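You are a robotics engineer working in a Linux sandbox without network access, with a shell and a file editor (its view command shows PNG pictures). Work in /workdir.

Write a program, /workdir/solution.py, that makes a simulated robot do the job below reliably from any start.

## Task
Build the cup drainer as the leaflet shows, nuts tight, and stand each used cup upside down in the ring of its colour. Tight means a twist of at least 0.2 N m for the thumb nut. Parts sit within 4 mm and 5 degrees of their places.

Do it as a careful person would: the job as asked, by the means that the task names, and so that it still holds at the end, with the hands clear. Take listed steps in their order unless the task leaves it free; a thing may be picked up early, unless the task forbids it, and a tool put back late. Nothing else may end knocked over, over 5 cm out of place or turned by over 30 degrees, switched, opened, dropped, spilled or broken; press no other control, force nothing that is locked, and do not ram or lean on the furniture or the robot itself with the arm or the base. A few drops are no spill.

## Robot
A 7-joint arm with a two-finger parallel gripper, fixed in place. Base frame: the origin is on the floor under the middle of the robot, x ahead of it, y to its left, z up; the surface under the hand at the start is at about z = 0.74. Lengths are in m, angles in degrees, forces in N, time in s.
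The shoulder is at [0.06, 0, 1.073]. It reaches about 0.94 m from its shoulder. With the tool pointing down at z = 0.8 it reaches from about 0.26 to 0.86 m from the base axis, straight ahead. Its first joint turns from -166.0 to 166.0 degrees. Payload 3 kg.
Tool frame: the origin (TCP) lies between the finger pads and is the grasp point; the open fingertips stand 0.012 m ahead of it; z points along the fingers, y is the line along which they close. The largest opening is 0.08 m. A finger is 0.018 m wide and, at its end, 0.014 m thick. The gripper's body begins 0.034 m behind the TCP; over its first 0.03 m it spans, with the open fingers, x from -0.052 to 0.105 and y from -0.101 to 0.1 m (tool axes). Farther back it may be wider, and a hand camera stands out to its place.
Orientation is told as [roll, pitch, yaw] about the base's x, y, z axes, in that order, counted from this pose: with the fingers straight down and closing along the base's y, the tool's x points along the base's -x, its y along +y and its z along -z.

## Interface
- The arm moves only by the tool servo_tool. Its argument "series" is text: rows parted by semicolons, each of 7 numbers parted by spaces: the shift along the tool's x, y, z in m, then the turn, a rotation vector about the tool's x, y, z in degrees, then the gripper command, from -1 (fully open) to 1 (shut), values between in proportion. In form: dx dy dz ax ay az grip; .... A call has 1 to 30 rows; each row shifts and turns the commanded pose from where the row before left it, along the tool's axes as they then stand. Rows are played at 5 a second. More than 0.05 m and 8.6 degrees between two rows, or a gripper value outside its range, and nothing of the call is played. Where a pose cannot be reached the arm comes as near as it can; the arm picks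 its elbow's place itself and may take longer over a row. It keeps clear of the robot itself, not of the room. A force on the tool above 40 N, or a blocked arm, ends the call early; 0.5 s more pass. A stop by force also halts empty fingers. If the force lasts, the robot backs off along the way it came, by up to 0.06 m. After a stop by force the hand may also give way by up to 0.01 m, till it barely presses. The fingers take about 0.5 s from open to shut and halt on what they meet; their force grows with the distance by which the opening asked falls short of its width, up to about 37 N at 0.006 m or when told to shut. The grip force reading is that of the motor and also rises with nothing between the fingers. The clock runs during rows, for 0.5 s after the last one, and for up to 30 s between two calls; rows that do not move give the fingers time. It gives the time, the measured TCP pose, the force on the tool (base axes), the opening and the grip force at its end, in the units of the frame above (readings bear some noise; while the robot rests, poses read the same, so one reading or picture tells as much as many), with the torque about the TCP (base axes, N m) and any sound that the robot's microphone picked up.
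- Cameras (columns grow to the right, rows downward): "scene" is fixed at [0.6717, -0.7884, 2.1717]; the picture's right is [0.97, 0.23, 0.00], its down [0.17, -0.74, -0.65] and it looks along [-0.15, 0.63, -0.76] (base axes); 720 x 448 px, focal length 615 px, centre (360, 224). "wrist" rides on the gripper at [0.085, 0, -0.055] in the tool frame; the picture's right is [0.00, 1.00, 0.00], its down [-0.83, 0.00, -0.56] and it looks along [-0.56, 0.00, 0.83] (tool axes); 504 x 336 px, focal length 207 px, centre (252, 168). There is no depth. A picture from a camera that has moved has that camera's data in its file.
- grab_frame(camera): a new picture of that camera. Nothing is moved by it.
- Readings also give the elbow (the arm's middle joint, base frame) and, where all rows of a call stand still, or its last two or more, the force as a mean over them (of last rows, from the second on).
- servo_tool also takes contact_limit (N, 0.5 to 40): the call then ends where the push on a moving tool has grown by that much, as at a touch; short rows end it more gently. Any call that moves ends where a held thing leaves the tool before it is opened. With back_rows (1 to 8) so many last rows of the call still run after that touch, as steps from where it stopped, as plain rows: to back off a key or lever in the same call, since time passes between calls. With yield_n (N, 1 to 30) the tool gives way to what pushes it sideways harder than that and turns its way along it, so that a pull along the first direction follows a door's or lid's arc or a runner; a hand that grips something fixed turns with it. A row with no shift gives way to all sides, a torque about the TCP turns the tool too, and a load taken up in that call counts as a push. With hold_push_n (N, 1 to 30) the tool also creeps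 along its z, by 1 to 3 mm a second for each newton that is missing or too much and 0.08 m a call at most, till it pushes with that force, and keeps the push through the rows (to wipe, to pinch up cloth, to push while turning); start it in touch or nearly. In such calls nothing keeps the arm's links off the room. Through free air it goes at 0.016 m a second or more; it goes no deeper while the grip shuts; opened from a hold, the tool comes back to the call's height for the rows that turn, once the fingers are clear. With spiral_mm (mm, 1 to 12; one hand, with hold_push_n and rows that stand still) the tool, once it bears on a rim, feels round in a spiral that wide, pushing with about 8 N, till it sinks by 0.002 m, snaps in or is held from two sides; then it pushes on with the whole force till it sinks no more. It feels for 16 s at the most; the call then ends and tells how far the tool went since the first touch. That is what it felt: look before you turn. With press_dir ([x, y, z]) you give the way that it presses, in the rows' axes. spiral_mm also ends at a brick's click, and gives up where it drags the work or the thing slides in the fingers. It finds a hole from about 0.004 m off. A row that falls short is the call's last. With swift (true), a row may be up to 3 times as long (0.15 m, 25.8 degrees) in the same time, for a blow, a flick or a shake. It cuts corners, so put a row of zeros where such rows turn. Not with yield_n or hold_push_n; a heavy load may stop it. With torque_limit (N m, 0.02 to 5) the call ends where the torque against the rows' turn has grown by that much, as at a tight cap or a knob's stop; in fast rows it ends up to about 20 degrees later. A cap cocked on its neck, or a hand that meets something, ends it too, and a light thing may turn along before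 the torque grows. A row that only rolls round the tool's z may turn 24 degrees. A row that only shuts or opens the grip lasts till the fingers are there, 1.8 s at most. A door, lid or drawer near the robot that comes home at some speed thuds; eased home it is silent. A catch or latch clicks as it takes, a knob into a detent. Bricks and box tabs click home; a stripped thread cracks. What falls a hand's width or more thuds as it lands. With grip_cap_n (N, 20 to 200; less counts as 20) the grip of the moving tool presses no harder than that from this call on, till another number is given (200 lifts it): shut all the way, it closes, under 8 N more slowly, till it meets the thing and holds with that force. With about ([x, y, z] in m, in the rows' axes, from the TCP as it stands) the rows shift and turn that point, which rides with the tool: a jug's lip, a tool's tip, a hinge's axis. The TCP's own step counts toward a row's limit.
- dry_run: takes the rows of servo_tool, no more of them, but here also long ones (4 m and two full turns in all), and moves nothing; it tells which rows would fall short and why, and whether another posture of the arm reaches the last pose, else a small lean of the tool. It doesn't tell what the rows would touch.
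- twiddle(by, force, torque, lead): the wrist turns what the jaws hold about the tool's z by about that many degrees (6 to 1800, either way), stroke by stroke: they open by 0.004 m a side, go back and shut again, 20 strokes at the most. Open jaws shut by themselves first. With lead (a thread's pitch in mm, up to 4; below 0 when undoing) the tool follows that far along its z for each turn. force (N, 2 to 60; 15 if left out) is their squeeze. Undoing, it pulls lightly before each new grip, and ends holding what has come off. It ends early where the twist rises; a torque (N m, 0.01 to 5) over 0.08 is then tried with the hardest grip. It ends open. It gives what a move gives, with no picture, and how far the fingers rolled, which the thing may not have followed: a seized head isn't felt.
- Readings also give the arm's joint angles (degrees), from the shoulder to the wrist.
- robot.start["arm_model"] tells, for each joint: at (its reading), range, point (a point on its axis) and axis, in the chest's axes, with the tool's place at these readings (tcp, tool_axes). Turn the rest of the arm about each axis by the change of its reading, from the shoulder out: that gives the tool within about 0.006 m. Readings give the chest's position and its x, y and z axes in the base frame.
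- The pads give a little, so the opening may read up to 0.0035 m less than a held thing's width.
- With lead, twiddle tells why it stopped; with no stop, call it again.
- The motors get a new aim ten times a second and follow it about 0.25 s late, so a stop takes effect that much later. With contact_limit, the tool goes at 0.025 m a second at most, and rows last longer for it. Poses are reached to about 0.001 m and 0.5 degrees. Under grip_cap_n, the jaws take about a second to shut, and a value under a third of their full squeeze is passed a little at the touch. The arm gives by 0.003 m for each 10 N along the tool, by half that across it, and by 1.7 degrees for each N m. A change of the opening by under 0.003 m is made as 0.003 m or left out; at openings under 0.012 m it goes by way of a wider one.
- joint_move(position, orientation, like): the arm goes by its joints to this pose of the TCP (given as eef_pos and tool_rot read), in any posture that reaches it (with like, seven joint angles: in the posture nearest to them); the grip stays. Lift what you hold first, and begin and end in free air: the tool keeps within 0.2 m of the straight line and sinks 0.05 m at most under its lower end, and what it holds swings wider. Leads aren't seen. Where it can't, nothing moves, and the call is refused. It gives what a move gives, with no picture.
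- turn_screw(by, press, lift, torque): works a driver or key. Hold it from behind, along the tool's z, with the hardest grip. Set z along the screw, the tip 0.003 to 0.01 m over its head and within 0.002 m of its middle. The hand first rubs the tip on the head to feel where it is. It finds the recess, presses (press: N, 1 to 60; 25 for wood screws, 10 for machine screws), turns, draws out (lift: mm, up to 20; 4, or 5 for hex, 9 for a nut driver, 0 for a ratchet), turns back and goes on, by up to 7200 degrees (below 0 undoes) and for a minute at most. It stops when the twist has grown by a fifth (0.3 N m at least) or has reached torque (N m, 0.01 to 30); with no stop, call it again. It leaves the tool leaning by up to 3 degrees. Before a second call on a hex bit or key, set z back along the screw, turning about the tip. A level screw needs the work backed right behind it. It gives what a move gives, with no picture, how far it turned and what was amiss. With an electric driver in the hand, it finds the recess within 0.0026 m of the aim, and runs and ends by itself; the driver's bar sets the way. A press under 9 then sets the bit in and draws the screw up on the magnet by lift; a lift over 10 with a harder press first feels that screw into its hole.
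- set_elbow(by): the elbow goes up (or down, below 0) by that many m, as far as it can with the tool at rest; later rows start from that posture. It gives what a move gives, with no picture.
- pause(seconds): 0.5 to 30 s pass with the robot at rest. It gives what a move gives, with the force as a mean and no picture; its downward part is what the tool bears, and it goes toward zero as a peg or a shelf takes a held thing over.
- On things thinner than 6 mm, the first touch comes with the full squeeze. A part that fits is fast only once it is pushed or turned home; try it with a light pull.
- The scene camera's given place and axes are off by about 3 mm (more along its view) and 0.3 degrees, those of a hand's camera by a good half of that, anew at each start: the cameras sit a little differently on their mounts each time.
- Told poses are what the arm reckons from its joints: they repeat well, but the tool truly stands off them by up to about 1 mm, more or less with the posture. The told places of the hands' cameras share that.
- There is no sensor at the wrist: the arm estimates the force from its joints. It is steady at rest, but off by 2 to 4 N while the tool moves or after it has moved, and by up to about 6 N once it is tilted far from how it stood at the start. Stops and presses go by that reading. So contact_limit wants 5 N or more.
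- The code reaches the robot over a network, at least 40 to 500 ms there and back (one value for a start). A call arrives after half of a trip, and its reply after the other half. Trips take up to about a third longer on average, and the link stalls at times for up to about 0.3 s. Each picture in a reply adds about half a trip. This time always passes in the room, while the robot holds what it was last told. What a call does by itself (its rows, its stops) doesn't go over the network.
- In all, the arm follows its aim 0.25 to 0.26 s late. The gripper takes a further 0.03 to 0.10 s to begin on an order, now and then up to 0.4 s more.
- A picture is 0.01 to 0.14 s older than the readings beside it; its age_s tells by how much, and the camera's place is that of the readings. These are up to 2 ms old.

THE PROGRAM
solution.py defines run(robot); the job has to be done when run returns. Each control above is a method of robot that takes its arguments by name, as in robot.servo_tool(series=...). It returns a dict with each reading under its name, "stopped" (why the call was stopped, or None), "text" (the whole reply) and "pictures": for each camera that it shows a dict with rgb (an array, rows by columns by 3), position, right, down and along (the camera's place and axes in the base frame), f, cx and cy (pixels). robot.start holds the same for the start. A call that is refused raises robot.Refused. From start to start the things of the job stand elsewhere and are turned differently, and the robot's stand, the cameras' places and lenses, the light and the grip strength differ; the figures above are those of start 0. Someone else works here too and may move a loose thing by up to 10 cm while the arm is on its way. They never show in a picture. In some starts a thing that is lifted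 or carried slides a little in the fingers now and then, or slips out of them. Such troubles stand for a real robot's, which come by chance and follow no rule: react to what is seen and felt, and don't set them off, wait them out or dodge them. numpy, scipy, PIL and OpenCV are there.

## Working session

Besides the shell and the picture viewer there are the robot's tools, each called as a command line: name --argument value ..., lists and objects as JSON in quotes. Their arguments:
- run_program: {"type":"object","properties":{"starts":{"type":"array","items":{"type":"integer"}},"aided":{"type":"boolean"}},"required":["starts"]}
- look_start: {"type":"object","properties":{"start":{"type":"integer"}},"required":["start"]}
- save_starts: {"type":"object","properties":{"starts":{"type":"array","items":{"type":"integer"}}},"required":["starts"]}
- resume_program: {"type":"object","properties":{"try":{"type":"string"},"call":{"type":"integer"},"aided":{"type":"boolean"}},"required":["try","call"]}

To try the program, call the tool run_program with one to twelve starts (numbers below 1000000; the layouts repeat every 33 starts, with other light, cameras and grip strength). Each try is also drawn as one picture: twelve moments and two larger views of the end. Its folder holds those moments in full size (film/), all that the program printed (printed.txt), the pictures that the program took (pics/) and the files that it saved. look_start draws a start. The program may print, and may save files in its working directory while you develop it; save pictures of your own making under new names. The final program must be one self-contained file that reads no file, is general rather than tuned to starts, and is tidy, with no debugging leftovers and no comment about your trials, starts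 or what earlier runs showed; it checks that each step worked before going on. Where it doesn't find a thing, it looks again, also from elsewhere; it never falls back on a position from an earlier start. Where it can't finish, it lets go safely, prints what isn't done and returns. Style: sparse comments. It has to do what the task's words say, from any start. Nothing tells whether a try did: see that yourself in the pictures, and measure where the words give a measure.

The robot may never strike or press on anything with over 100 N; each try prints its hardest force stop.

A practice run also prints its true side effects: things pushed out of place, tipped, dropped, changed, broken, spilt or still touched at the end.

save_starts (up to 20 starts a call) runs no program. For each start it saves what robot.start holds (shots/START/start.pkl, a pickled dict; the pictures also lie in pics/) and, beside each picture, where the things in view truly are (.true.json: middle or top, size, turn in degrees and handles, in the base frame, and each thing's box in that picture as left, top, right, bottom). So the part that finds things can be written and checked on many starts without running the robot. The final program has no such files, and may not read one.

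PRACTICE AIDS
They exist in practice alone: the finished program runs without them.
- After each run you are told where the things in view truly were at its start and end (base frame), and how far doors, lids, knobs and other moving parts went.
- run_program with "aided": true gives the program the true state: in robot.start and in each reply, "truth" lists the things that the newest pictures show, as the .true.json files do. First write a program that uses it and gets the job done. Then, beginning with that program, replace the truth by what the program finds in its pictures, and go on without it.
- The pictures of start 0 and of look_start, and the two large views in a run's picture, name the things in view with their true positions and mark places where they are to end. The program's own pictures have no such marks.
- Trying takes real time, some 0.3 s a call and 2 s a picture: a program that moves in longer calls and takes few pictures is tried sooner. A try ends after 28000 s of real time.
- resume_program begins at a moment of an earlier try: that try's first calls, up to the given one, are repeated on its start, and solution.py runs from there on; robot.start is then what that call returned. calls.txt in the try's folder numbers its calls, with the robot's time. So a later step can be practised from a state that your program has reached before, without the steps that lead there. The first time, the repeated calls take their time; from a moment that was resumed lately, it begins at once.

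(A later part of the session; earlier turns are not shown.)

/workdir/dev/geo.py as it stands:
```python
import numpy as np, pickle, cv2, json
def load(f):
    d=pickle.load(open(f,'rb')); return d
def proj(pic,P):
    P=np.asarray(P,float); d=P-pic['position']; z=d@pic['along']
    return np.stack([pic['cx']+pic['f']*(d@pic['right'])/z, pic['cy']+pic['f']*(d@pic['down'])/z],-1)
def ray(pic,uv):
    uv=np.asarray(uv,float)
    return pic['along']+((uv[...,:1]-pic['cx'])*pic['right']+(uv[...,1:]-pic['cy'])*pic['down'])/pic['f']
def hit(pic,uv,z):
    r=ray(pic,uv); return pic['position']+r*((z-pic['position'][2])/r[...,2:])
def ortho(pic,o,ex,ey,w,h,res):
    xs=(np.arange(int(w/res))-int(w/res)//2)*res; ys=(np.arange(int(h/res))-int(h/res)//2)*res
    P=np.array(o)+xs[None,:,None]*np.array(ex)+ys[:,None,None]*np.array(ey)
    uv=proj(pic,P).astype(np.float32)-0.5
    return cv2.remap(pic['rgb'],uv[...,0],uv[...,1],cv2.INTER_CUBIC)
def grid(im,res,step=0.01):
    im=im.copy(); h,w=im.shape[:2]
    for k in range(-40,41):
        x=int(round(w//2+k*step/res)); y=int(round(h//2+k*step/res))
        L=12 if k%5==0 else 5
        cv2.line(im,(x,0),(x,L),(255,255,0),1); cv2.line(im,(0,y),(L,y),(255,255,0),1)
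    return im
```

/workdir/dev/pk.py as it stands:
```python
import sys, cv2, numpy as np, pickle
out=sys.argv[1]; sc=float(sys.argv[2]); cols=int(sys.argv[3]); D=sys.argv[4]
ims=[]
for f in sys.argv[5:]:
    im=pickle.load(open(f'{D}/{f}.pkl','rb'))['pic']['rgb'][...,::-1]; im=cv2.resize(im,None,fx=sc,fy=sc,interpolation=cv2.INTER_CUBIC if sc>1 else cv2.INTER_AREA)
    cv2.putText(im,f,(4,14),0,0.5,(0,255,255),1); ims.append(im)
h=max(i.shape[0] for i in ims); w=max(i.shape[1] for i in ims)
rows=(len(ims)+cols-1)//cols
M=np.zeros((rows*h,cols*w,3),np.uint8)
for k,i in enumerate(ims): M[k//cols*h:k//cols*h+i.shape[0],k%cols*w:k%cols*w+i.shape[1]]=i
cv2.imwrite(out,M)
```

run_program --starts '[4,14,15,16,22,26,28,31,18,25,27,30]' --aided true

```text
start 4: the program ran to its end; ended at 13 s after 10 calls; force stops 0; side effects: none; picture: runs/015_start4/film.png
truly, at the start (base frame, m): catch beaker middle [0.556, 0.102, 0.775], turned -2.0 degrees; drain hopper middle [0.385, 0.329, 0.765], turned -43.0 degrees; spacer tube middle [0.6, 0.366, 0.77], turned 40.0 degrees; spacer tube middle [0.64, 0.228, 0.777], turned 159.0 degrees; used orange cup middle [0.454, 0.623, 0.78], turned -62.0 degrees; used teal cup middle [0.357, 0.686, 0.78], turned -49.0 degrees; used green cup middle [0.22, 0.531, 0.78], turned -153.0 degrees; thumb nut middle [0.557, 0.531, 0.747], turned 175.0 degrees; thumb nut middle [0.616, 0.441, 0.747], turned -89.0 degrees
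truly, at the end (base frame, m): catch beaker middle [0.556, 0.102, 0.775], turned -2.0 degrees; drain hopper middle [0.385, 0.329, 0.765], turned -43.0 degrees; spacer tube middle [0.6, 0.366, 0.77], turned 40.0 degrees; spacer tube middle [0.64, 0.228, 0.777], turned 159.0 degrees; used orange cup middle [0.454, 0.623, 0.78], turned -62.0 degrees; used teal cup middle [0.357, 0.686, 0.78], turned -49.0 degrees; used green cup middle [0.22, 0.531, 0.78], turned -153.0 degrees; thumb nut middle [0.557, 0.531, 0.747], turned 175.0 degrees; thumb nut middle [0.616, 0.441, 0.747], turned -89.0 degrees; red mailer left inner wall middle [0.666, 0.175, 0.741], turned to 0.0 degrees (shut 90.0, open 0.0); red mailer left wall top middle [0.689, 0.153, 0.741], turned to 0.0 degrees (shut 90.0, open 0.0); peg board middle [0.639, 0.329, 0.753], turned -43.0 degrees; red mailer left outer wall middle [0.712, 0.129, 0.741], turned to -0.0 degrees (shut 90.0, open 0.0); red mailer left back ear middle [0.778, 0.184, 0.741], turned to 0.0 degrees (shut 90.0, open 0.0); red mailer left front ear middle [0.658, 0.064, 0.741], turned to -0.0 degrees (shut 90.0, open 0.0); red mailer left lid wing middle [0.847, 0.237, 0.741], turned to 0.0 degrees (shut 90.0, open 0.0)
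truly, parts that move: red mailer left inner wall turns from 90 (shut) to 0 (open) degrees: 0 at the start, 0 to 0 on the way, 0 at the end; red mailer left wall top turns from 90 (shut) to 0 (open) degrees: 0 at the start, 0 to 0 on the way, 0 at the end; red mailer left back ear turns from 90 (shut) to 0 (open) degrees: 0 at the start, 0 to 0 on the way, 0 at the end; red mailer left outer wall turns from 90 (shut) to 0 (open) degrees: -0 at the start, -0 to -0 on the way, -0 at the end; red mailer left lid wing turns from 90 (shut) to 0 (open) degrees: 0 at the start, 0 to 0 on the way, 0 at the end; red mailer left front ear turns from 90 (shut) to 0 (open) degrees: -0 at the start, -0 to -0 on the way, -0 at the end

start 14: the program ran to its end; ended at 1 s after 5 calls; force stops 0; side effects: none; picture: runs/015_start14/film.png
truly, at the start (base frame, m): catch beaker middle [0.359, 0.269, 0.775], turned -18.0 degrees; drain hopper middle [0.206, 0.468, 0.765], turned 127.0 degrees; spacer tube middle [0.431, 0.594, 0.777], turned 26.0 degrees; spacer tube middle [0.385, 0.452, 0.765], turned -126.0 degrees; used orange cup middle [0.075, 0.754, 0.78], turned 73.0 degrees; used teal cup middle [0.228, 0.791, 0.78], turned -125.0 degrees; used green cup middle [-0.007, 0.685, 0.78], turned 116.0 degrees; thumb nut middle [0.357, 0.679, 0.747], turned -131.0 degrees; thumb nut middle [0.282, 0.716, 0.747], turned -34.0 degrees
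truly, at the end (base frame, m): catch beaker middle [0.359, 0.269, 0.775], turned -18.0 degrees; drain hopper middle [0.206, 0.468, 0.765], turned 127.0 degrees; spacer tube middle [0.431, 0.594, 0.777], turned 26.0 degrees; spacer tube middle [0.385, 0.452, 0.765], turned -126.0 degrees; used orange cup middle [0.075, 0.754, 0.78], turned 73.0 degrees; used teal cup middle [0.228, 0.791, 0.78], turned -125.0 degrees; used green cup middle [-0.007, 0.685, 0.78], turned 116.0 degrees; thumb nut middle [0.357, 0.679, 0.747], turned -131.0 degrees; thumb nut middle [0.282, 0.716, 0.747], turned -34.0 degrees
0 it found no way there; nothing moved
1 it found no way there; nothing moved
2 it found no way there; nothing moved
3 it found no way there; nothing moved
4 it found no way there; nothing moved

start 15: the program ran to its end; ended at 15 s after 10 calls; force stops 0; side effects: none; picture: runs/015_start15/film.png
truly, at the start (base frame, m): catch beaker middle [0.433, 0.275, 0.775], turned 60.0 degrees; drain hopper middle [0.269, 0.419, 0.765], turned -49.0 degrees; spacer tube middle [0.455, 0.402, 0.777], turned -101.0 degrees; spacer tube middle [0.563, 0.42, 0.787], turned -48.0 degrees; used orange cup middle [0.181, 0.75, 0.78], turned 168.0 degrees; used teal cup middle [0.365, 0.679, 0.78], turned -153.0 degrees; used green cup middle [0.048, 0.612, 0.78], turned -109.0 degrees; thumb nut middle [0.459, 0.596, 0.747], turned -72.0 degrees; thumb nut middle [0.595, 0.377, 0.754], turned -131.0 degrees; red mailer left inner wall middle [0.525, 0.246, 0.741], turned to 0.0 degrees (shut 90.0, open 0.0); red mailer left wall top middle [0.547, 0.223, 0.741], turned to 0.0 degrees (shut 90.0, open 0.0); red mailer left outer wall middle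 [0.571, 0.2, 0.741], turned to -0.0 degrees (shut 90.0, open 0.0); red mailer left front ear middle [0.517, 0.134, 0.741], turned to -0.0 degrees (shut 90.0, open 0.0); red mailer left back ear middle [0.636, 0.254, 0.741], turned to 0.0 degrees (shut 90.0, open 0.0); peg board middle [0.566, 0.405, 0.753], turned -39.0 degrees; red mailer middle [0.654, 0.117, 0.741], turned -45.0 degrees
truly, at the end (base frame, m): catch beaker middle [0.433, 0.275, 0.775], turned 60.0 degrees; drain hopper middle [0.269, 0.419, 0.765], turned -49.0 degrees; spacer tube middle [0.455, 0.402, 0.777], turned -101.0 degrees; spacer tube middle [0.563, 0.42, 0.787], turned -48.0 degrees; used orange cup middle [0.181, 0.75, 0.78], turned 168.0 degrees; used teal cup middle [0.365, 0.679, 0.78], turned -153.0 degrees; used green cup middle [0.048, 0.612, 0.78], turned -109.0 degrees; thumb nut middle [0.459, 0.596, 0.747], turned -72.0 degrees; thumb nut middle [0.595, 0.377, 0.754], turned -131.0 degrees; red mailer left inner wall middle [0.525, 0.246, 0.741], turned to 0.0 degrees (shut 90.0, open 0.0); red mailer left wall top middle [0.547, 0.223, 0.741], turned to 0.0 degrees (shut 90.0, open 0.0); red mailer left outer wall middle [0.571, 0.2, 0.741], turned to -0.0 degrees (shut 90.0, open 0.0); peg board middle [0.566, 0.405, 0.753], turned -39.0 degrees; red mailer left back ear middle [0.636, 0.254, 0.741], turned to 0.0 degrees (shut 90.0, open 0.0); red mailer left front ear middle [0.517, 0.134, 0.741], turned to -0.0 degrees (shut 90.0, open 0.0); red mailer left lid wing middle [0.705, 0.308, 0.741], turned to 0.0 degrees (shut 90.0, open 0.0)
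truly, parts that move: red mailer left inner wall turns from 90 (shut) to 0 (open) degrees: 0 at the start, 0 to 0 on the way, 0 at the end; red mailer left wall top turns from 90 (shut) to 0 (open) degrees: 0 at the start, 0 to 0 on the way, 0 at the end; red mailer left outer wall turns from 90 (shut) to 0 (open) degrees: -0 at the start, -0 to -0 on the way, -0 at the end; red mailer left front ear turns from 90 (shut) to 0 (open) degrees: -0 at the start, -0 to -0 on the way, -0 at the end; red mailer left back ear turns from 90 (shut) to 0 (open) degrees: 0 at the start, 0 to 0 on the way, 0 at the end; red mailer left lid wing turns from 90 (shut) to 0 (open) degrees: 0 at the start, 0 to 0 on the way, 0 at the end

start 16: the program ran to its end; ended at 14 s after 10 calls; force stops 0; side effects: none; picture: runs/015_start16/film.png
truly, at the start (base frame, m): catch beaker middle [0.541, -0.179, 0.775], turned -170.0 degrees; drain hopper middle [0.548, 0.104, 0.765], turned -91.0 degrees; spacer tube middle [0.665, -0.141, 0.787], turned 17.0 degrees; spacer tube middle [0.605, -0.109, 0.777], turned -156.0 degrees; used orange cup middle [0.815, 0.182, 0.78], turned -138.0 degrees; used teal cup middle [0.758, 0.3, 0.78], turned 73.0 degrees; used green cup middle [0.541, 0.35, 0.78], turned -49.0 degrees; thumb nut middle [0.616, -0.161, 0.747], turned -167.0 degrees; thumb nut middle [0.705, -0.099, 0.75], turned -179.0 degrees
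truly, at the end (base frame, m): catch beaker middle [0.541, -0.179, 0.775], turned -170.0 degrees; drain hopper middle [0.548, 0.104, 0.765], turned -91.0 degrees; spacer tube middle [0.665, -0.141, 0.787], turned 17.0 degrees; spacer tube middle [0.605, -0.109, 0.777], turned -156.0 degrees; used orange cup middle [0.815, 0.182, 0.78], turned -138.0 degrees; used teal cup middle [0.758, 0.3, 0.78], turned 73.0 degrees; used green cup middle [0.541, 0.35, 0.78], turned -49.0 degrees; thumb nut middle [0.616, -0.161, 0.747], turned -167.0 degrees; thumb nut middle [0.705, -0.099, 0.75], turned -179.0 degrees; red mailer left inner wall middle [0.645, -0.247, 0.741], turned to 0.0 degrees (shut 90.0, open 0.0); red mailer left wall top middle [0.645, -0.279, 0.741], turned to 0.0 degrees (shut 90.0, open 0.0); peg board middle [0.755, -0.135, 0.753], turned -90.0 degrees; red mailer left outer wall middle [0.645, -0.312, 0.741], turned to -0.0 degrees (shut 90.0, open 0.0); red mailer left back ear middle [0.73, -0.32, 0.741], turned to 0.0 degrees (shut 90.0, open 0.0); red mailer left lid wing middle [0.816, -0.331, 0.741], turned to 0.0 degrees (shut 90.0, open 0.0); red mailer middle [0.645, -0.43, 0.741], turned -90.0 degrees
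truly, parts that move: red mailer left inner wall turns from 90 (shut) to 0 (open) degrees: 0 at the start, 0 to 0 on the way, 0 at the end; red mailer left wall top turns from 90 (shut) to 0 (open) degrees: 0 at the start, 0 to 0 on the way, 0 at the end; red mailer left back ear turns from 90 (shut) to 0 (open) degrees: 0 at the start, 0 to 0 on the way, 0 at the end; red mailer left outer wall turns from 90 (shut) to 0 (open) degrees: -0 at the start, -0 to -0 on the way, -0 at the end; red mailer left lid wing turns from 90 (shut) to 0 (open) degrees: 0 at the start, 0 to 0 on the way, 0 at the end

start 22: the program ran to its end; ended at 15 s after 10 calls; force stops 0; side effects: none; picture: runs/015_start22/film.png
truly, at the start (base frame, m): catch beaker middle [0.566, -0.237, 0.775], turned -107.0 degrees; drain hopper middle [0.556, 0.023, 0.765], turned -91.0 degrees; spacer tube middle [0.678, -0.312, 0.752], turned 3.0 degrees; spacer tube middle [0.861, 0.043, 0.777], turned 138.0 degrees; used orange cup middle [0.77, 0.193, 0.78], turned 45.0 degrees; used teal cup middle [0.828, -0.131, 0.78], turned 44.0 degrees; used green cup middle [0.61, 0.264, 0.78], turned -62.0 degrees; thumb nut middle [0.875, -0.217, 0.747], turned -153.0 degrees; thumb nut middle [0.794, 0.071, 0.747], turned -176.0 degrees
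truly, at the end (base frame, m): catch beaker middle [0.566, -0.237, 0.775], turned -107.0 degrees; drain hopper middle [0.556, 0.023, 0.765], turned -91.0 degrees; spacer tube middle [0.678, -0.312, 0.752], turned 3.0 degrees; spacer tube middle [0.861, 0.043, 0.777], turned 138.0 degrees; used orange cup middle [0.77, 0.193, 0.78], turned 45.0 degrees; used teal cup middle [0.828, -0.131, 0.78], turned 44.0 degrees; used green cup middle [0.61, 0.264, 0.78], turned -62.0 degrees; thumb nut middle [0.875, -0.217, 0.747], turned -153.0 degrees; thumb nut middle [0.794, 0.071, 0.747], turned -176.0 degrees; red mailer left inner wall middle [0.645, -0.347, 0.742], turned to -0.0 degrees (shut 90.0, open 0.0); peg board middle [0.725, -0.235, 0.753], turned -89.0 degrees; red mailer left wall top middle [0.645, -0.379, 0.742], turned to -0.0 degrees (shut 90.0, open 0.0); red mailer left outer wall middle [0.645, -0.412, 0.742], turned to 0.0 degrees (shut 90.0, open 0.0); red mailer left back ear middle [0.73, -0.42, 0.741], turned to 0.0 degrees (shut 90.0, open 0.0); red mailer left lid wing middle [0.816, -0.431, 0.742], turned to -0.0 degrees (shut 90.0, open 0.0); red mailer middle [0.645, -0.53, 0.742], turned -90.0 degrees
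truly, parts that move: red mailer left inner wall turns from 90 (shut) to 0 (open) degrees: -0 at the start, -0 to -0 on the way, -0 at the end; red mailer left wall top turns from 90 (shut) to 0 (open) degrees: -0 at the start, -0 to -0 on the way, -0 at the end; red mailer left back ear turns from 90 (shut) to 0 (open) degrees: 0 at the start, 0 to 0 on the way, 0 at the end; red mailer left outer wall turns from 90 (shut) to 0 (open) degrees: 0 at the start, 0 to 0 on the way, 0 at the end; red mailer left lid wing turns from 90 (shut) to 0 (open) degrees: -0 at the start, -0 to -0 on the way, -0 at the end; red mailer lid turns from 90 (shut) to 0 (open) degrees: -0 at the start, -0 to -0 on the way, -0 at the end

start 26: the program ran to its end; ended at 14 s after 10 calls; force stops 0; side effects: none; picture: runs/015_start26/film.png
truly, at the start (base frame, m): catch beaker middle [0.664, 0.096, 0.775], turned -54.0 degrees; drain hopper middle [0.493, 0.227, 0.765], turned -42.0 degrees; spacer tube middle [0.636, 0.438, 0.777], turned -34.0 degrees; spacer tube middle [0.909, 0.265, 0.773], turned 134.0 degrees; used orange cup middle [0.468, 0.519, 0.78], turned 117.0 degrees; used teal cup middle [0.629, 0.696, 0.78], turned 78.0 degrees; used green cup middle [0.332, 0.408, 0.78], turned 177.0 degrees; thumb nut middle [0.778, 0.317, 0.747], turned -128.0 degrees; thumb nut middle [0.757, 0.133, 0.757], turned -22.0 degrees
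truly, at the end (base frame, m): catch beaker middle [0.664, 0.096, 0.775], turned -54.0 degrees; drain hopper middle [0.493, 0.227, 0.765], turned -42.0 degrees; spacer tube middle [0.636, 0.438, 0.777], turned -34.0 degrees; spacer tube middle [0.909, 0.265, 0.773], turned 134.0 degrees; used orange cup middle [0.468, 0.519, 0.78], turned 117.0 degrees; used teal cup middle [0.629, 0.696, 0.78], turned 78.0 degrees; used green cup middle [0.332, 0.408, 0.78], turned 177.0 degrees; thumb nut middle [0.778, 0.317, 0.747], turned -128.0 degrees; thumb nut middle [0.757, 0.133, 0.757], turned -22.0 degrees; red mailer left inner wall middle [0.807, 0.034, 0.741], turned to 0.0 degrees (shut 90.0, open 0.0); red mailer left wall top middle [0.83, 0.011, 0.741], turned to 0.0 degrees (shut 90.0, open 0.0); peg board middle [0.806, 0.191, 0.753], turned -45.0 degrees; red mailer left outer wall middle [0.853, -0.012, 0.741], turned to -0.0 degrees (shut 90.0, open 0.0); red mailer left back ear middle [0.919, 0.042, 0.741], turned to 0.0 degrees (shut 90.0, open 0.0); red mailer left front ear middle [0.799, -0.078, 0.741], turned to -0.0 degrees (shut 90.0, open 0.0); red mailer left lid wing middle [0.988, 0.095, 0.741], turned to 0.0 degrees (shut 90.0, open 0.0)
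truly, parts that move: red mailer left inner wall turns from 90 (shut) to 0 (open) degrees: 0 at the start, 0 to 0 on the way, 0 at the end; red mailer left wall top turns from 90 (shut) to 0 (open) degrees: 0 at the start, 0 to 0 on the way, 0 at the end; red mailer left back ear turns from 90 (shut) to 0 (open) degrees: 0 at the start, 0 to 0 on the way, 0 at the end; red mailer left outer wall turns from 90 (shut) to 0 (open) degrees: -0 at the start, -0 to -0 on the way, -0 at the end; red mailer left lid wing turns from 90 (shut) to 0 (open) degrees: 0 at the start, 0 to 0 on the way, 0 at the end; red mailer left front ear turns from 90 (shut) to 0 (open) degrees: -0 at the start, -0 to -0 on the way, -0 at the end

start 28: the program ran to its end; ended at 13 s after 10 calls; force stops 0; side effects: none; picture: runs/015_start28/film.png
truly, at the start (base frame, m): catch beaker middle [0.582, 0.192, 0.775], turned -148.0 degrees; drain hopper middle [0.432, 0.475, 0.765], turned 134.0 degrees; spacer tube middle [0.733, 0.375, 0.777], turned 127.0 degrees; spacer tube middle [0.586, 0.524, 0.777], turned -48.0 degrees; used orange cup middle [0.28, 0.697, 0.78], turned -51.0 degrees; used teal cup middle [0.523, 0.649, 0.78], turned -79.0 degrees; used green cup middle [0.204, 0.591, 0.78], turned -178.0 degrees; thumb nut middle [0.544, 0.279, 0.747], turned -37.0 degrees; thumb nut middle [0.703, 0.295, 0.749], turned 149.0 degrees
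truly, at the end (base frame, m): catch beaker middle [0.582, 0.192, 0.775], turned -148.0 degrees; drain hopper middle [0.432, 0.475, 0.765], turned 134.0 degrees; spacer tube middle [0.733, 0.375, 0.777], turned 127.0 degrees; spacer tube middle [0.586, 0.524, 0.777], turned -48.0 degrees; used orange cup middle [0.28, 0.697, 0.78], turned -51.0 degrees; used teal cup middle [0.523, 0.649, 0.78], turned -79.0 degrees; used green cup middle [0.204, 0.591, 0.78], turned -178.0 degrees; thumb nut middle [0.544, 0.279, 0.747], turned -37.0 degrees; thumb nut middle [0.703, 0.295, 0.749], turned 149.0 degrees; red mailer left inner wall middle [0.738, 0.274, 0.741], turned to -0.0 degrees (shut 90.0, open 0.0); peg board middle [0.665, 0.403, 0.753], turned -45.0 degrees; red mailer left wall top middle [0.754, 0.246, 0.742], turned to -0.0 degrees (shut 90.0, open 0.0); red mailer left front ear middle [0.701, 0.168, 0.741], turned to -0.0 degrees (shut 90.0, open 0.0); red mailer left outer wall middle [0.77, 0.217, 0.742], turned to 0.0 degrees (shut 90.0, open 0.0); red mailer left back ear middle [0.848, 0.252, 0.741], turned to 0.0 degrees (shut 90.0, open 0.0); red mailer front wall middle [0.754, 0.072, 0.741], turned to -0.0 degrees (shut 90.0, open 0.0)
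truly, parts that move: red mailer left inner wall turns from 90 (shut) to 0 (open) degrees: -0 at the start, -0 to -0 on the way, -0 at the end; red mailer left wall top turns from 90 (shut) to 0 (open) degrees: -0 at the start, -0 to -0 on the way, -0 at the end; red mailer left front ear turns from 90 (shut) to 0 (open) degrees: -0 at the start, -0 to -0 on the way, -0 at the end; red mailer left outer wall turns from 90 (shut) to 0 (open) degrees: 0 at the start, 0 to 0 on the way, 0 at the end; red mailer left back ear turns from 90 (shut) to 0 (open) degrees: 0 at the start, 0 to 0 on the way, 0 at the end; red mailer front wall turns from 90 (shut) to 0 (open) degrees: -0 at the start, -0 to -0 on the way, -0 at the end

start 31: the program ran to its end; ended at 15 s after 10 calls; force stops 0; side effects: none; picture: runs/015_start31/film.png
truly, at the start (base frame, m): catch beaker middle [0.879, -0.306, 0.775], turned -49.0 degrees; drain hopper middle [0.591, 0.048, 0.765], turned -92.0 degrees; spacer tube middle [0.678, -0.17, 0.787], turned -117.0 degrees; spacer tube middle [0.804, -0.139, 0.777], turned -1.0 degrees; used orange cup middle [0.692, 0.278, 0.78], turned 64.0 degrees; used teal cup middle [0.821, 0.267, 0.78], turned -12.0 degrees; used green cup middle [0.554, 0.274, 0.78], turned -109.0 degrees; thumb nut middle [0.808, 0.038, 0.747], turned 121.0 degrees; thumb nut middle [0.527, -0.173, 0.747], turned -136.0 degrees
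truly, at the end (base frame, m): catch beaker middle [0.879, -0.306, 0.775], turned -49.0 degrees; drain hopper middle [0.591, 0.048, 0.765], turned -92.0 degrees; spacer tube middle [0.678, -0.17, 0.787], turned -117.0 degrees; spacer tube middle [0.804, -0.139, 0.777], turned -1.0 degrees; used orange cup middle [0.692, 0.278, 0.78], turned 64.0 degrees; used teal cup middle [0.821, 0.267, 0.78], turned -12.0 degrees; used green cup middle [0.554, 0.274, 0.78], turned -109.0 degrees; thumb nut middle [0.808, 0.038, 0.747], turned 121.0 degrees; thumb nut middle [0.527, -0.173, 0.747], turned -136.0 degrees; red mailer left inner wall middle [0.645, -0.297, 0.741], turned to 0.0 degrees (shut 90.0, open 0.0); red mailer left wall top middle [0.645, -0.329, 0.741], turned to 0.0 degrees (shut 90.0, open 0.0); red mailer left outer wall middle [0.645, -0.362, 0.741], turned to -0.0 degrees (shut 90.0, open 0.0); peg board middle [0.755, -0.185, 0.753], turned -90.0 degrees; red mailer left back ear middle [0.73, -0.37, 0.741], turned to 0.0 degrees (shut 90.0, open 0.0); red mailer left front ear middle [0.56, -0.37, 0.741], turned to -0.0 degrees (shut 90.0, open 0.0); red mailer left lid wing middle [0.816, -0.381, 0.741], turned to 0.0 degrees (shut 90.0, open 0.0)
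truly, parts that move: red mailer left inner wall turns from 90 (shut) to 0 (open) degrees: 0 at the start, 0 to 0 on the way, 0 at the end; red mailer left wall top turns from 90 (shut) to 0 (open) degrees: 0 at the start, 0 to 0 on the way, 0 at the end; red mailer left outer wall turns from 90 (shut) to 0 (open) degrees: -0 at the start, -0 to -0 on the way, -0 at the end; red mailer left back ear turns from 90 (shut) to 0 (open) degrees: 0 at the start, 0 to 0 on the way, 0 at the end; red mailer left lid wing turns from 90 (shut) to 0 (open) degrees: 0 at the start, 0 to 0 on the way, 0 at the end; red mailer left front ear turns from 90 (shut) to 0 (open) degrees: -0 at the start, -0 to -0 on the way, -0 at the end

start 18: the program ran to its end; ended at 18 s after 10 calls; force stops 0; side effects: none; picture: runs/015_start18/film.png
truly, at the start (base frame, m): catch beaker middle [0.258, -0.489, 0.775], turned -172.0 degrees; drain hopper middle [0.497, -0.285, 0.765], turned -138.0 degrees; spacer tube middle [0.581, -0.53, 0.777], turned -52.0 degrees; spacer tube middle [0.456, -0.651, 0.777], turned 95.0 degrees; used orange cup middle [0.815, -0.258, 0.78], turned -54.0 degrees; used teal cup middle [0.695, -0.473, 0.78], turned 6.0 degrees; used green cup middle [0.672, -0.145, 0.78], turned -45.0 degrees; thumb nut middle [0.395, -0.601, 0.747], turned -120.0 degrees; thumb nut middle [0.324, -0.41, 0.747], turned 141.0 degrees
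truly, at the end (base frame, m): catch beaker middle [0.258, -0.489, 0.775], turned -172.0 degrees; drain hopper middle [0.497, -0.285, 0.765], turned -138.0 degrees; spacer tube middle [0.581, -0.53, 0.777], turned -52.0 degrees; spacer tube middle [0.456, -0.651, 0.777], turned 95.0 degrees; used orange cup middle [0.815, -0.258, 0.78], turned -54.0 degrees; used teal cup middle [0.695, -0.473, 0.78], turned 6.0 degrees; used green cup middle [0.672, -0.145, 0.78], turned -45.0 degrees; thumb nut middle [0.395, -0.601, 0.747], turned -120.0 degrees; thumb nut middle [0.324, -0.41, 0.747], turned 141.0 degrees; red mailer left inner wall middle [0.317, -0.595, 0.741], turned to 0.0 degrees (shut 90.0, open 0.0); red mailer left wall top middle [0.294, -0.618, 0.741], turned to 0.0 degrees (shut 90.0, open 0.0); peg board middle [0.474, -0.594, 0.753], turned -135.0 degrees; red mailer left outer wall middle [0.271, -0.641, 0.741], turned to -0.0 degrees (shut 90.0, open 0.0); red mailer left back ear middle [0.325, -0.707, 0.741], turned to 0.0 degrees (shut 90.0, open 0.0); red mailer left front ear middle [0.205, -0.587, 0.741], turned to -0.0 degrees (shut 90.0, open 0.0); red mailer left lid wing middle [0.378, -0.776, 0.741], turned to 0.0 degrees (shut 90.0, open 0.0)
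truly, parts that move: red mailer left inner wall turns from 90 (shut) to 0 (open) degrees: 0 at the start, 0 to 0 on the way, 0 at the end; red mailer left wall top turns from 90 (shut) to 0 (open) degrees: 0 at the start, 0 to 0 on the way, 0 at the end; red mailer left back ear turns from 90 (shut) to 0 (open) degrees: 0 at the start, 0 to 0 on the way, 0 at the end; red mailer left outer wall turns from 90 (shut) to 0 (open) degrees: -0 at the start, -0 to -0 on the way, -0 at the end; red mailer left lid wing turns from 90 (shut) to 0 (open) degrees: 0 at the start, 0 to 0 on the way, 0 at the end; red mailer left front ear turns from 90 (shut) to 0 (open) degrees: -0 at the start, -0 to -0 on the way, -0 at the end

start 25: the program ran to its end; ended at 15 s after 10 calls; force stops 0; side effects: none; picture: runs/015_start25/film.png
truly, at the start (base frame, m): catch beaker middle [0.554, -0.136, 0.775], turned -98.0 degrees; drain hopper middle [0.551, 0.105, 0.765], turned -87.0 degrees; spacer tube middle [0.731, 0.102, 0.777], turned 61.0 degrees; spacer tube middle [0.821, -0.207, 0.777], turned 116.0 degrees; used orange cup middle [0.661, 0.33, 0.78], turned -14.0 degrees; used teal cup middle [0.79, 0.294, 0.78], turned -97.0 degrees; used green cup middle [0.538, 0.334, 0.78], turned 94.0 degrees; thumb nut middle [0.864, -0.18, 0.747], turned 89.0 degrees; thumb nut middle [0.75, -0.212, 0.747], turned 121.0 degrees; red mailer left inner wall middle [0.593, -0.221, 0.741], turned to 0.0 degrees (shut 90.0, open 0.0); red mailer left wall top middle [0.591, -0.253, 0.741], turned to 0.0 degrees (shut 90.0, open 0.0); red mailer left front ear middle [0.505, -0.29, 0.741], turned to -0.0 degrees (shut 90.0, open 0.0); red mailer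 left outer wall middle [0.59, -0.286, 0.741], turned to -0.0 degrees (shut 90.0, open 0.0); peg board middle [0.705, -0.135, 0.753], turned -90.0 degrees; red mailer left back ear middle [0.674, -0.298, 0.741], turned to 0.0 degrees (shut 90.0, open 0.0); red mailer front wall middle [0.498, -0.4, 0.741], turned to 0.0 degrees (shut 90.0, open 0.0)
truly, at the end (base frame, m): catch beaker middle [0.554, -0.136, 0.775], turned -98.0 degrees; drain hopper middle [0.551, 0.105, 0.765], turned -87.0 degrees; spacer tube middle [0.731, 0.102, 0.777], turned 61.0 degrees; spacer tube middle [0.821, -0.207, 0.777], turned 116.0 degrees; used orange cup middle [0.661, 0.33, 0.78], turned -14.0 degrees; used teal cup middle [0.79, 0.294, 0.78], turned -97.0 degrees; used green cup middle [0.538, 0.334, 0.78], turned 94.0 degrees; thumb nut middle [0.864, -0.18, 0.747], turned 89.0 degrees; thumb nut middle [0.75, -0.212, 0.747], turned 121.0 degrees; red mailer left inner wall middle [0.593, -0.221, 0.741], turned to 0.0 degrees (shut 90.0, open 0.0); red mailer left wall top middle [0.591, -0.253, 0.741], turned to 0.0 degrees (shut 90.0, open 0.0); red mailer left outer wall middle [0.59, -0.286, 0.741], turned to -0.0 degrees (shut 90.0, open 0.0); red mailer left back ear middle [0.674, -0.298, 0.741], turned to 0.0 degrees (shut 90.0, open 0.0); peg board middle [0.705, -0.135, 0.753], turned -90.0 degrees; red mailer left front ear middle [0.505, -0.29, 0.741], turned to -0.0 degrees (shut 90.0, open 0.0); red mailer left lid wing middle [0.76, -0.314, 0.741], turned to 0.0 degrees (shut 90.0, open 0.0)
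truly, parts that move: red mailer left inner wall turns from 90 (shut) to 0 (open) degrees: 0 at the start, 0 to 0 on the way, 0 at the end; red mailer left wall top turns from 90 (shut) to 0 (open) degrees: 0 at the start, 0 to 0 on the way, 0 at the end; red mailer left front ear turns from 90 (shut) to 0 (open) degrees: -0 at the start, -0 to -0 on the way, -0 at the end; red mailer left outer wall turns from 90 (shut) to 0 (open) degrees: -0 at the start, -0 to -0 on the way, -0 at the end; red mailer left back ear turns from 90 (shut) to 0 (open) degrees: 0 at the start, 0 to 0 on the way, 0 at the end; red mailer front wall turns from 90 (shut) to 0 (open) degrees: 0 at the start, 0 to 0 on the way, 0 at the end; red mailer left lid wing turns from 90 (shut) to 0 (open) degrees: 0 at the start, 0 to 0 on the way, 0 at the end

start 27: the program ran to its end; ended at 16 s after 10 calls; force stops 0; side effects: none; picture: runs/015_start27/film.png
truly, at the start (base frame, m): catch beaker middle [0.32, 0.352, 0.775], turned 66.0 degrees; drain hopper middle [0.151, 0.501, 0.765], turned 125.0 degrees; spacer tube middle [0.408, 0.646, 0.777], turned -85.0 degrees; spacer tube middle [0.393, 0.337, 0.777], turned 137.0 degrees; used orange cup middle [0.079, 0.76, 0.78], turned -51.0 degrees; used teal cup middle [0.183, 0.831, 0.78], turned -108.0 degrees; used green cup middle [-0.012, 0.686, 0.78], turned -50.0 degrees; thumb nut middle [0.336, 0.706, 0.747], turned -173.0 degrees; thumb nut middle [0.569, 0.501, 0.747], turned 75.0 degrees; red mailer left inner wall middle [0.454, 0.317, 0.741], turned to 0.0 degrees (shut 90.0, open 0.0); red mailer left wall top middle [0.477, 0.294, 0.741], turned to 0.0 degrees (shut 90.0, open 0.0);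 red mailer left front ear middle [0.446, 0.205, 0.741], turned to -0.0 degrees (shut 90.0, open 0.0); red mailer left outer wall middle [0.5, 0.271, 0.741], turned to -0.0 degrees (shut 90.0, open 0.0); peg board middle [0.453, 0.474, 0.753], turned -45.0 degrees; red mailer left back ear middle [0.566, 0.325, 0.741], turned to 0.0 degrees (shut 90.0, open 0.0); red mailer front wall middle [0.523, 0.127, 0.741], turned to 0.0 degrees (shut 90.0, open 0.0)
truly, at the end (base frame, m): catch beaker middle [0.32, 0.352, 0.775], turned 66.0 degrees; drain hopper middle [0.151, 0.501, 0.765], turned 125.0 degrees; spacer tube middle [0.408, 0.646, 0.777], turned -85.0 degrees; spacer tube middle [0.393, 0.337, 0.777], turned 137.0 degrees; used orange cup middle [0.079, 0.76, 0.78], turned -51.0 degrees; used teal cup middle [0.183, 0.831, 0.78], turned -108.0 degrees; used green cup middle [-0.012, 0.686, 0.78], turned -50.0 degrees; thumb nut middle [0.336, 0.706, 0.747], turned -173.0 degrees; thumb nut middle [0.569, 0.501, 0.747], turned 75.0 degrees; red mailer left inner wall middle [0.454, 0.317, 0.741], turned to 0.0 degrees (shut 90.0, open 0.0); red mailer left wall top middle [0.477, 0.294, 0.741], turned to 0.0 degrees (shut 90.0, open 0.0); peg board middle [0.453, 0.474, 0.753], turned -45.0 degrees; red mailer left outer wall middle [0.5, 0.271, 0.741], turned to -0.0 degrees (shut 90.0, open 0.0); red mailer left back ear middle [0.566, 0.325, 0.741], turned to 0.0 degrees (shut 90.0, open 0.0); red mailer left front ear middle [0.446, 0.205, 0.741], turned to -0.0 degrees (shut 90.0, open 0.0); red mailer left lid wing middle [0.635, 0.378, 0.741], turned to 0.0 degrees (shut 90.0, open 0.0)
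truly, parts that move: red mailer left inner wall turns from 90 (shut) to 0 (open) degrees: 0 at the start, 0 to 0 on the way, 0 at the end; red mailer left wall top turns from 90 (shut) to 0 (open) degrees: 0 at the start, 0 to 0 on the way, 0 at the end; red mailer left front ear turns from 90 (shut) to 0 (open) degrees: -0 at the start, -0 to -0 on the way, -0 at the end; red mailer left outer wall turns from 90 (shut) to 0 (open) degrees: -0 at the start, -0 to -0 on the way, -0 at the end; red mailer left back ear turns from 90 (shut) to 0 (open) degrees: 0 at the start, 0 to 0 on the way, 0 at the end; red mailer front wall turns from 90 (shut) to 0 (open) degrees: 0 at the start, 0 to 0 on the way, 0 at the end; red mailer left lid wing turns from 90 (shut) to 0 (open) degrees: 0 at the start, 0 to 0 on the way, 0 at the end

start 30: the program ran to its end; ended at 13 s after 10 calls; force stops 0; side effects: none; picture: runs/015_start30/film.png
truly, at the start (base frame, m): catch beaker middle [0.414, 0.482, 0.775], turned -15.0 degrees; drain hopper middle [0.244, 0.301, 0.765], turned -45.0 degrees; spacer tube middle [0.599, 0.26, 0.777], turned -81.0 degrees; spacer tube middle [0.538, 0.347, 0.777], turned 124.0 degrees; used orange cup middle [0.172, 0.545, 0.78], turned 167.0 degrees; used teal cup middle [0.298, 0.597, 0.78], turned -133.0 degrees; used green cup middle [0.044, 0.455, 0.78], turned 113.0 degrees; thumb nut middle [0.211, 0.197, 0.747], turned -56.0 degrees; thumb nut middle [0.669, 0.415, 0.747], turned -112.0 degrees
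truly, at the end (base frame, m): catch beaker middle [0.414, 0.482, 0.775], turned -15.0 degrees; drain hopper middle [0.244, 0.301, 0.765], turned -45.0 degrees; spacer tube middle [0.599, 0.26, 0.777], turned -81.0 degrees; spacer tube middle [0.538, 0.347, 0.777], turned 124.0 degrees; used orange cup middle [0.172, 0.545, 0.78], turned 167.0 degrees; used teal cup middle [0.298, 0.597, 0.78], turned -133.0 degrees; used green cup middle [0.044, 0.455, 0.78], turned 113.0 degrees; thumb nut middle [0.211, 0.197, 0.747], turned -56.0 degrees; thumb nut middle [0.669, 0.415, 0.747], turned -112.0 degrees; red mailer left inner wall middle [0.525, 0.105, 0.741], turned to 0.0 degrees (shut 90.0, open 0.0); red mailer left wall top middle [0.547, 0.082, 0.741], turned to 0.0 degrees (shut 90.0, open 0.0); peg board middle [0.523, 0.262, 0.753], turned -45.0 degrees; red mailer left outer wall middle [0.571, 0.059, 0.741], turned to -0.0 degrees (shut 90.0, open 0.0); red mailer left back ear middle [0.636, 0.113, 0.741], turned to 0.0 degrees (shut 90.0, open 0.0); red mailer left front ear middle [0.517, -0.007, 0.741], turned to -0.0 degrees (shut 90.0, open 0.0); red mailer left lid wing middle [0.705, 0.166, 0.741], turned to 0.0 degrees (shut 90.0, open 0.0)
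truly, parts that move: red mailer left inner wall turns from 90 (shut) to 0 (open) degrees: 0 at the start, 0 to 0 on the way, 0 at the end; red mailer left wall top turns from 90 (shut) to 0 (open) degrees: 0 at the start, 0 to 0 on the way, 0 at the end; red mailer left back ear turns from 90 (shut) to 0 (open) degrees: 0 at the start, 0 to 0 on the way, 0 at the end; red mailer left outer wall turns from 90 (shut) to 0 (open) degrees: -0 at the start, -0 to -0 on the way, -0 at the end; red mailer left lid wing turns from 90 (shut) to 0 (open) degrees: 0 at the start, 0 to 0 on the way, 0 at the end; red mailer left front ear turns from 90 (shut) to 0 (open) degrees: -0 at the start, -0 to -0 on the way, -0 at the end
```

```bash
cd /workdir; python - <<'E'
import pickle,numpy as np
for s in range(33):
    d=pickle.load(open(f'shots/{s}/start.pkl','rb'))
    if s in (14,13,5,17,23,28): print(s,d['joint angles'],d['eef_pos'],d['elbow'])
import glob
for f in sorted(glob.glob('runs/015_start*/v*.pkl'))[:400]:
    for t in pickle.load(open(f,'rb'))['truth']:
        if 'leaflet' in t['name']: print(f[9:],t['name'],t['centre'],t['size'],t['yaw'],t.get('foot_top_z'))
E
python dev/pk.py view/a.png 1.2 3 runs/015_start26 v0 v1 v2 v3 v4
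```

```text
5 [66.2, -27.4, 21.5, 138.9, 10.5, 67.3, 81.2] [0.058, 0.4113, 1.1073] [0.001, -0.0579, 1.3892]
13 [70.6, -9.1, 15.2, 116.6, 2.4, 72.1, 84.7] [0.0888, 0.5115, 1.1512] [0.0491, 0.0339, 1.398]
14 [62.9, -34.8, 47.1, 127.7, 25.2, 78.8, 99.0] [-0.1661, 0.3752, 1.1557] [-0.055, -0.0919, 1.3639]
17 [78.5, -17.8, 1.5, 126.7, 0.5, 71.1, 79.8] [0.138, 0.453, 1.1453] [0.054, -0.017, 1.3989]
23 [76.2, -29.4, 0.5, 148.5, 0.2, 60.9, 76.6] [0.147, 0.3706, 1.0673] [0.039, -0.0811, 1.3889]
28 [78.5, -4.1, 3.4, 126.8, 0.3, 57.3, 81.8] [0.1317, 0.5106, 1.0493] [0.067, 0.059, 1.3939]
start15/v1.pkl drainer leaflet [0.559, 0.764, 0.873] [0.42, 0.193, 0.265] -55.0 [0.74, 1.005]
start15/v2.pkl drainer leaflet [0.559, 0.764, 0.873] [0.42, 0.193, 0.265] -55.0 [0.74, 1.005]
start15/v3.pkl drainer leaflet [0.559, 0.764, 0.873] [0.42, 0.193, 0.265] -55.0 [0.74, 1.005]
start16/v1.pkl drainer leaflet [1.009, 0.036, 0.873] [0.42, 0.193, 0.265] -83.0 [0.74, 1.005]
start16/v2.pkl drainer leaflet [1.009, 0.036, 0.873] [0.42, 0.193, 0.265] -83.0 [0.74, 1.005]
start16/v3.pkl drainer leaflet [1.009, 0.036, 0.873] [0.42, 0.193, 0.265] -83.0 [0.74, 1.005]
start18/v1.pkl drainer leaflet [0.85, -0.59, 0.873] [0.42, 0.193, 0.265] -129.0 [0.74, 1.005]
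start18/v2.pkl drainer leaflet [0.85, -0.59, 0.873] [0.42, 0.193, 0.265] -129.0 [0.74, 1.005]
start18/v3.pkl drainer leaflet [0.85, -0.59, 0.873] [0.42, 0.193, 0.265] -129.0 [0.74, 1.005]
start22/v0.pkl drainer leaflet [1.013, 0.063, 0.873] [0.42, 0.193, 0.265] -88.0 [0.74, 1.005]
start22/v1.pkl drainer leaflet [1.013, 0.063, 0.873] [0.42, 0.193, 0.265] -88.0 [0.74, 1.005]
start22/v2.pkl drainer leaflet [1.013, 0.063, 0.873] [0.42, 0.193, 0.265] -88.0 [0.74, 1.005]
start22/v3.pkl drainer leaflet [1.013, 0.063, 0.873] [0.42, 0.193, 0.265] -88.0 [0.74, 1.005]
start25/v1.pkl drainer leaflet [0.984, 0.165, 0.873] [0.42, 0.193, 0.265] -84.0 [0.74, 1.005]
start25/v2.pkl drainer leaflet [0.984, 0.165, 0.873] [0.42, 0.193, 0.265] -84.0 [0.74, 1.005]
start25/v3.pkl drainer leaflet [0.984, 0.165, 0.873] [0.42, 0.193, 0.265] -84.0 [0.74, 1.005]
start26/v1.pkl drainer leaflet [0.86, 0.467, 0.873] [0.42, 0.193, 0.265] -46.0 [0.74, 1.005]
start26/v2.pkl drainer leaflet [0.86, 0.467, 0.873] [0.42, 0.193, 0.265] -46.0 [0.74, 1.005]
start26/v3.pkl drainer leaflet [0.86, 0.467, 0.873] [0.42, 0.193, 0.265] -46.0 [0.74, 1.005]
start27/v1.pkl drainer leaflet [0.512, 0.786, 0.873] [0.42, 0.193, 0.265] -52.0 [0.74, 1.005]
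start27/v2.pkl drainer leaflet [0.512, 0.786, 0.873] [0.42, 0.193, 0.265] -52.0 [0.74, 1.005]
start27/v3.pkl drainer leaflet [0.512, 0.786, 0.873] [0.42, 0.193, 0.265] -52.0 [0.74, 1.005]
start28/v1.pkl drainer leaflet [0.729, 0.709, 0.873] [0.42, 0.193, 0.265] -53.0 [0.74, 1.005]
start28/v2.pkl drainer leaflet [0.729, 0.709, 0.873] [0.42, 0.193, 0.265] -53.0 [0.74, 1.005]
start28/v3.pkl drainer leaflet [0.729, 0.709, 0.873] [0.42, 0.193, 0.265] -53.0 [0.74, 1.005]
start30/v1.pkl drainer leaflet [0.519, 0.657, 0.873] [0.42, 0.193, 0.265] -32.0 [0.74, 1.005]
start30/v2.pkl drainer leaflet [0.519, 0.657, 0.873] [0.42, 0.193, 0.265] -32.0 [0.74, 1.005]
start30/v3.pkl drainer leaflet [0.519, 0.657, 0.873] [0.42, 0.193, 0.265] -32.0 [0.74, 1.005]
start31/v1.pkl drainer leaflet [1.002, 0.007, 0.873] [0.42, 0.193, 0.265] -95.0 [0.74, 1.005]
start31/v2.pkl drainer leaflet [1.002, 0.007, 0.873] [0.42, 0.193, 0.265] -95.0 [0.74, 1.005]
start31/v3.pkl drainer leaflet [1.002, 0.007, 0.873] [0.42, 0.193, 0.265] -95.0 [0.74, 1.005]
start4/v0.pkl drainer leaflet [0.65, 0.691, 0.873] [0.42, 0.193, 0.265] -52.0 [0.74, 1.005]
start4/v1.pkl drainer leaflet [0.65, 0.691, 0.873] [0.42, 0.193, 0.265] -52.0 [0.74, 1.005]
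start4/v2.pkl drainer leaflet [0.65, 0.691, 0.873] [0.42, 0.193, 0.265] -52.0 [0.74, 1.005]
start4/v3.pkl drainer leaflet [0.65, 0.691, 0.873] [0.42, 0.193, 0.265] -52.0 [0.74, 1.005]
```

View /workdir/view/a.png

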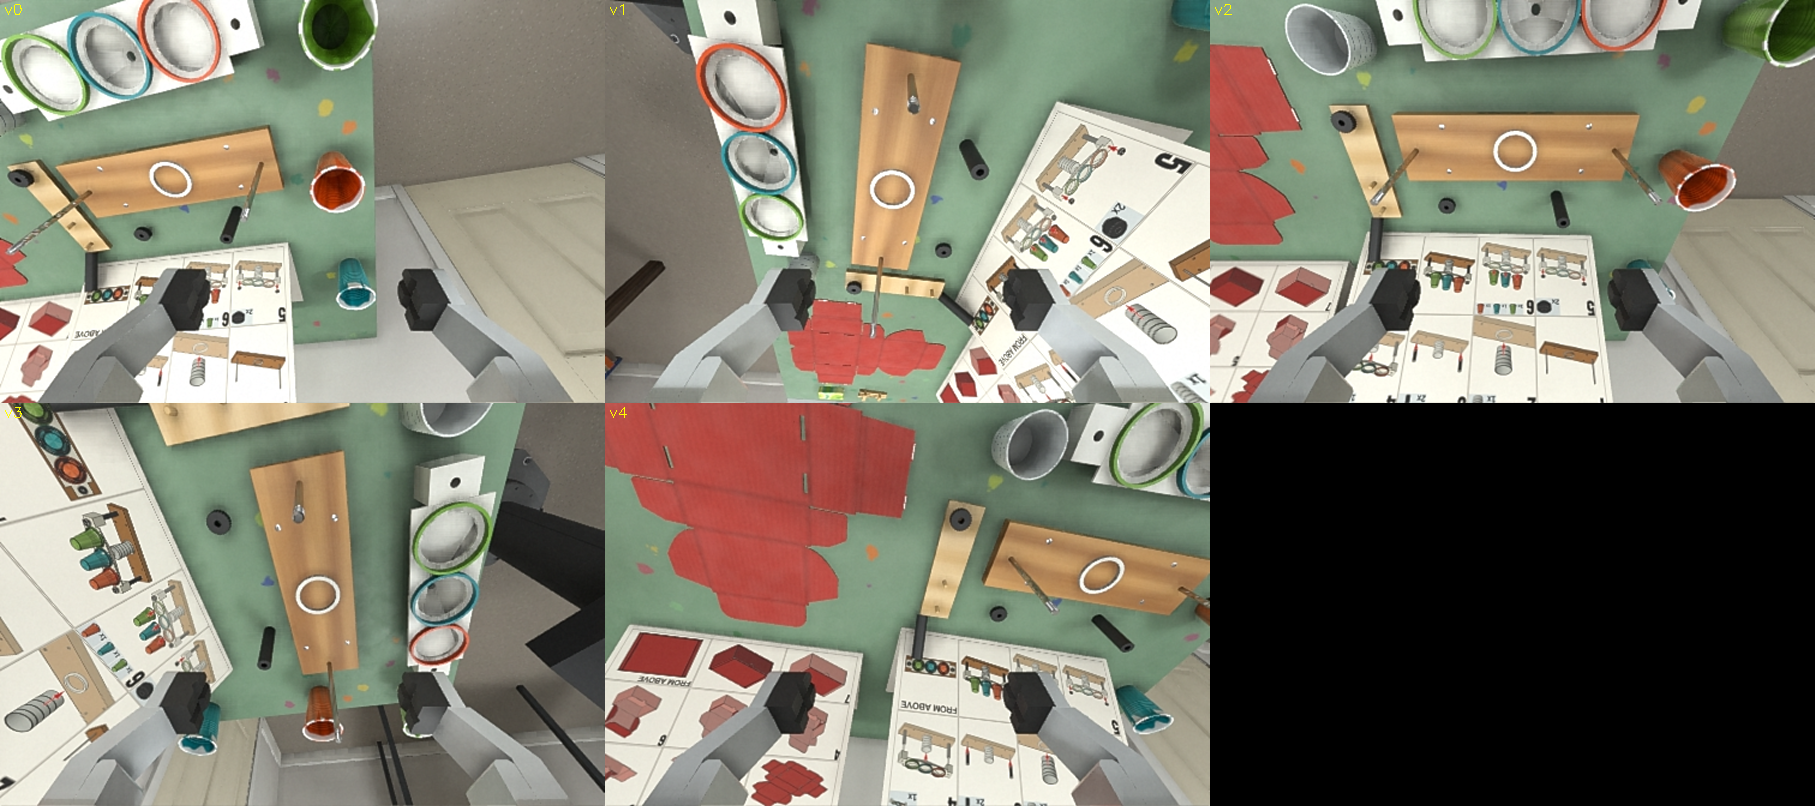

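```bash
cd /workdir; python - <<'E'
import sys; sys.path.insert(0,'dev')
from geo import *
ims=[]
for run,v in (('015_start26','v4'),('015_start16','v4'),('015_start15','v4'),('015_start31','v4'),('015_start4','v4'),('015_start28','v4')):
    d=load(f'runs/{run}/{v}.pkl'); t=[t for t in d['truth'] if t['name']=='peg board'][0]; a=np.radians(t['yaw'])
    print(t['size'],t['foot_top_z'])
    ims.append(grid(ortho(d['pic'],[*t['centre'][:2],0.75],[np.cos(a),np.sin(a),0],[np.sin(a),-np.cos(a),0],0.14,0.3,0.0005),0.0005))
cv2.imwrite('view/a.png',np.hstack(ims)[...,::-1])
E
```

```text
[0.05, 0.19, 0.026] [0.74, 0.766]
[0.05, 0.19, 0.026] [0.74, 0.766]
[0.05, 0.19, 0.026] [0.74, 0.766]
[0.05, 0.19, 0.026] [0.74, 0.766]
[0.05, 0.19, 0.026] [0.74, 0.766]
[0.05, 0.19, 0.026] [0.74, 0.766]
```

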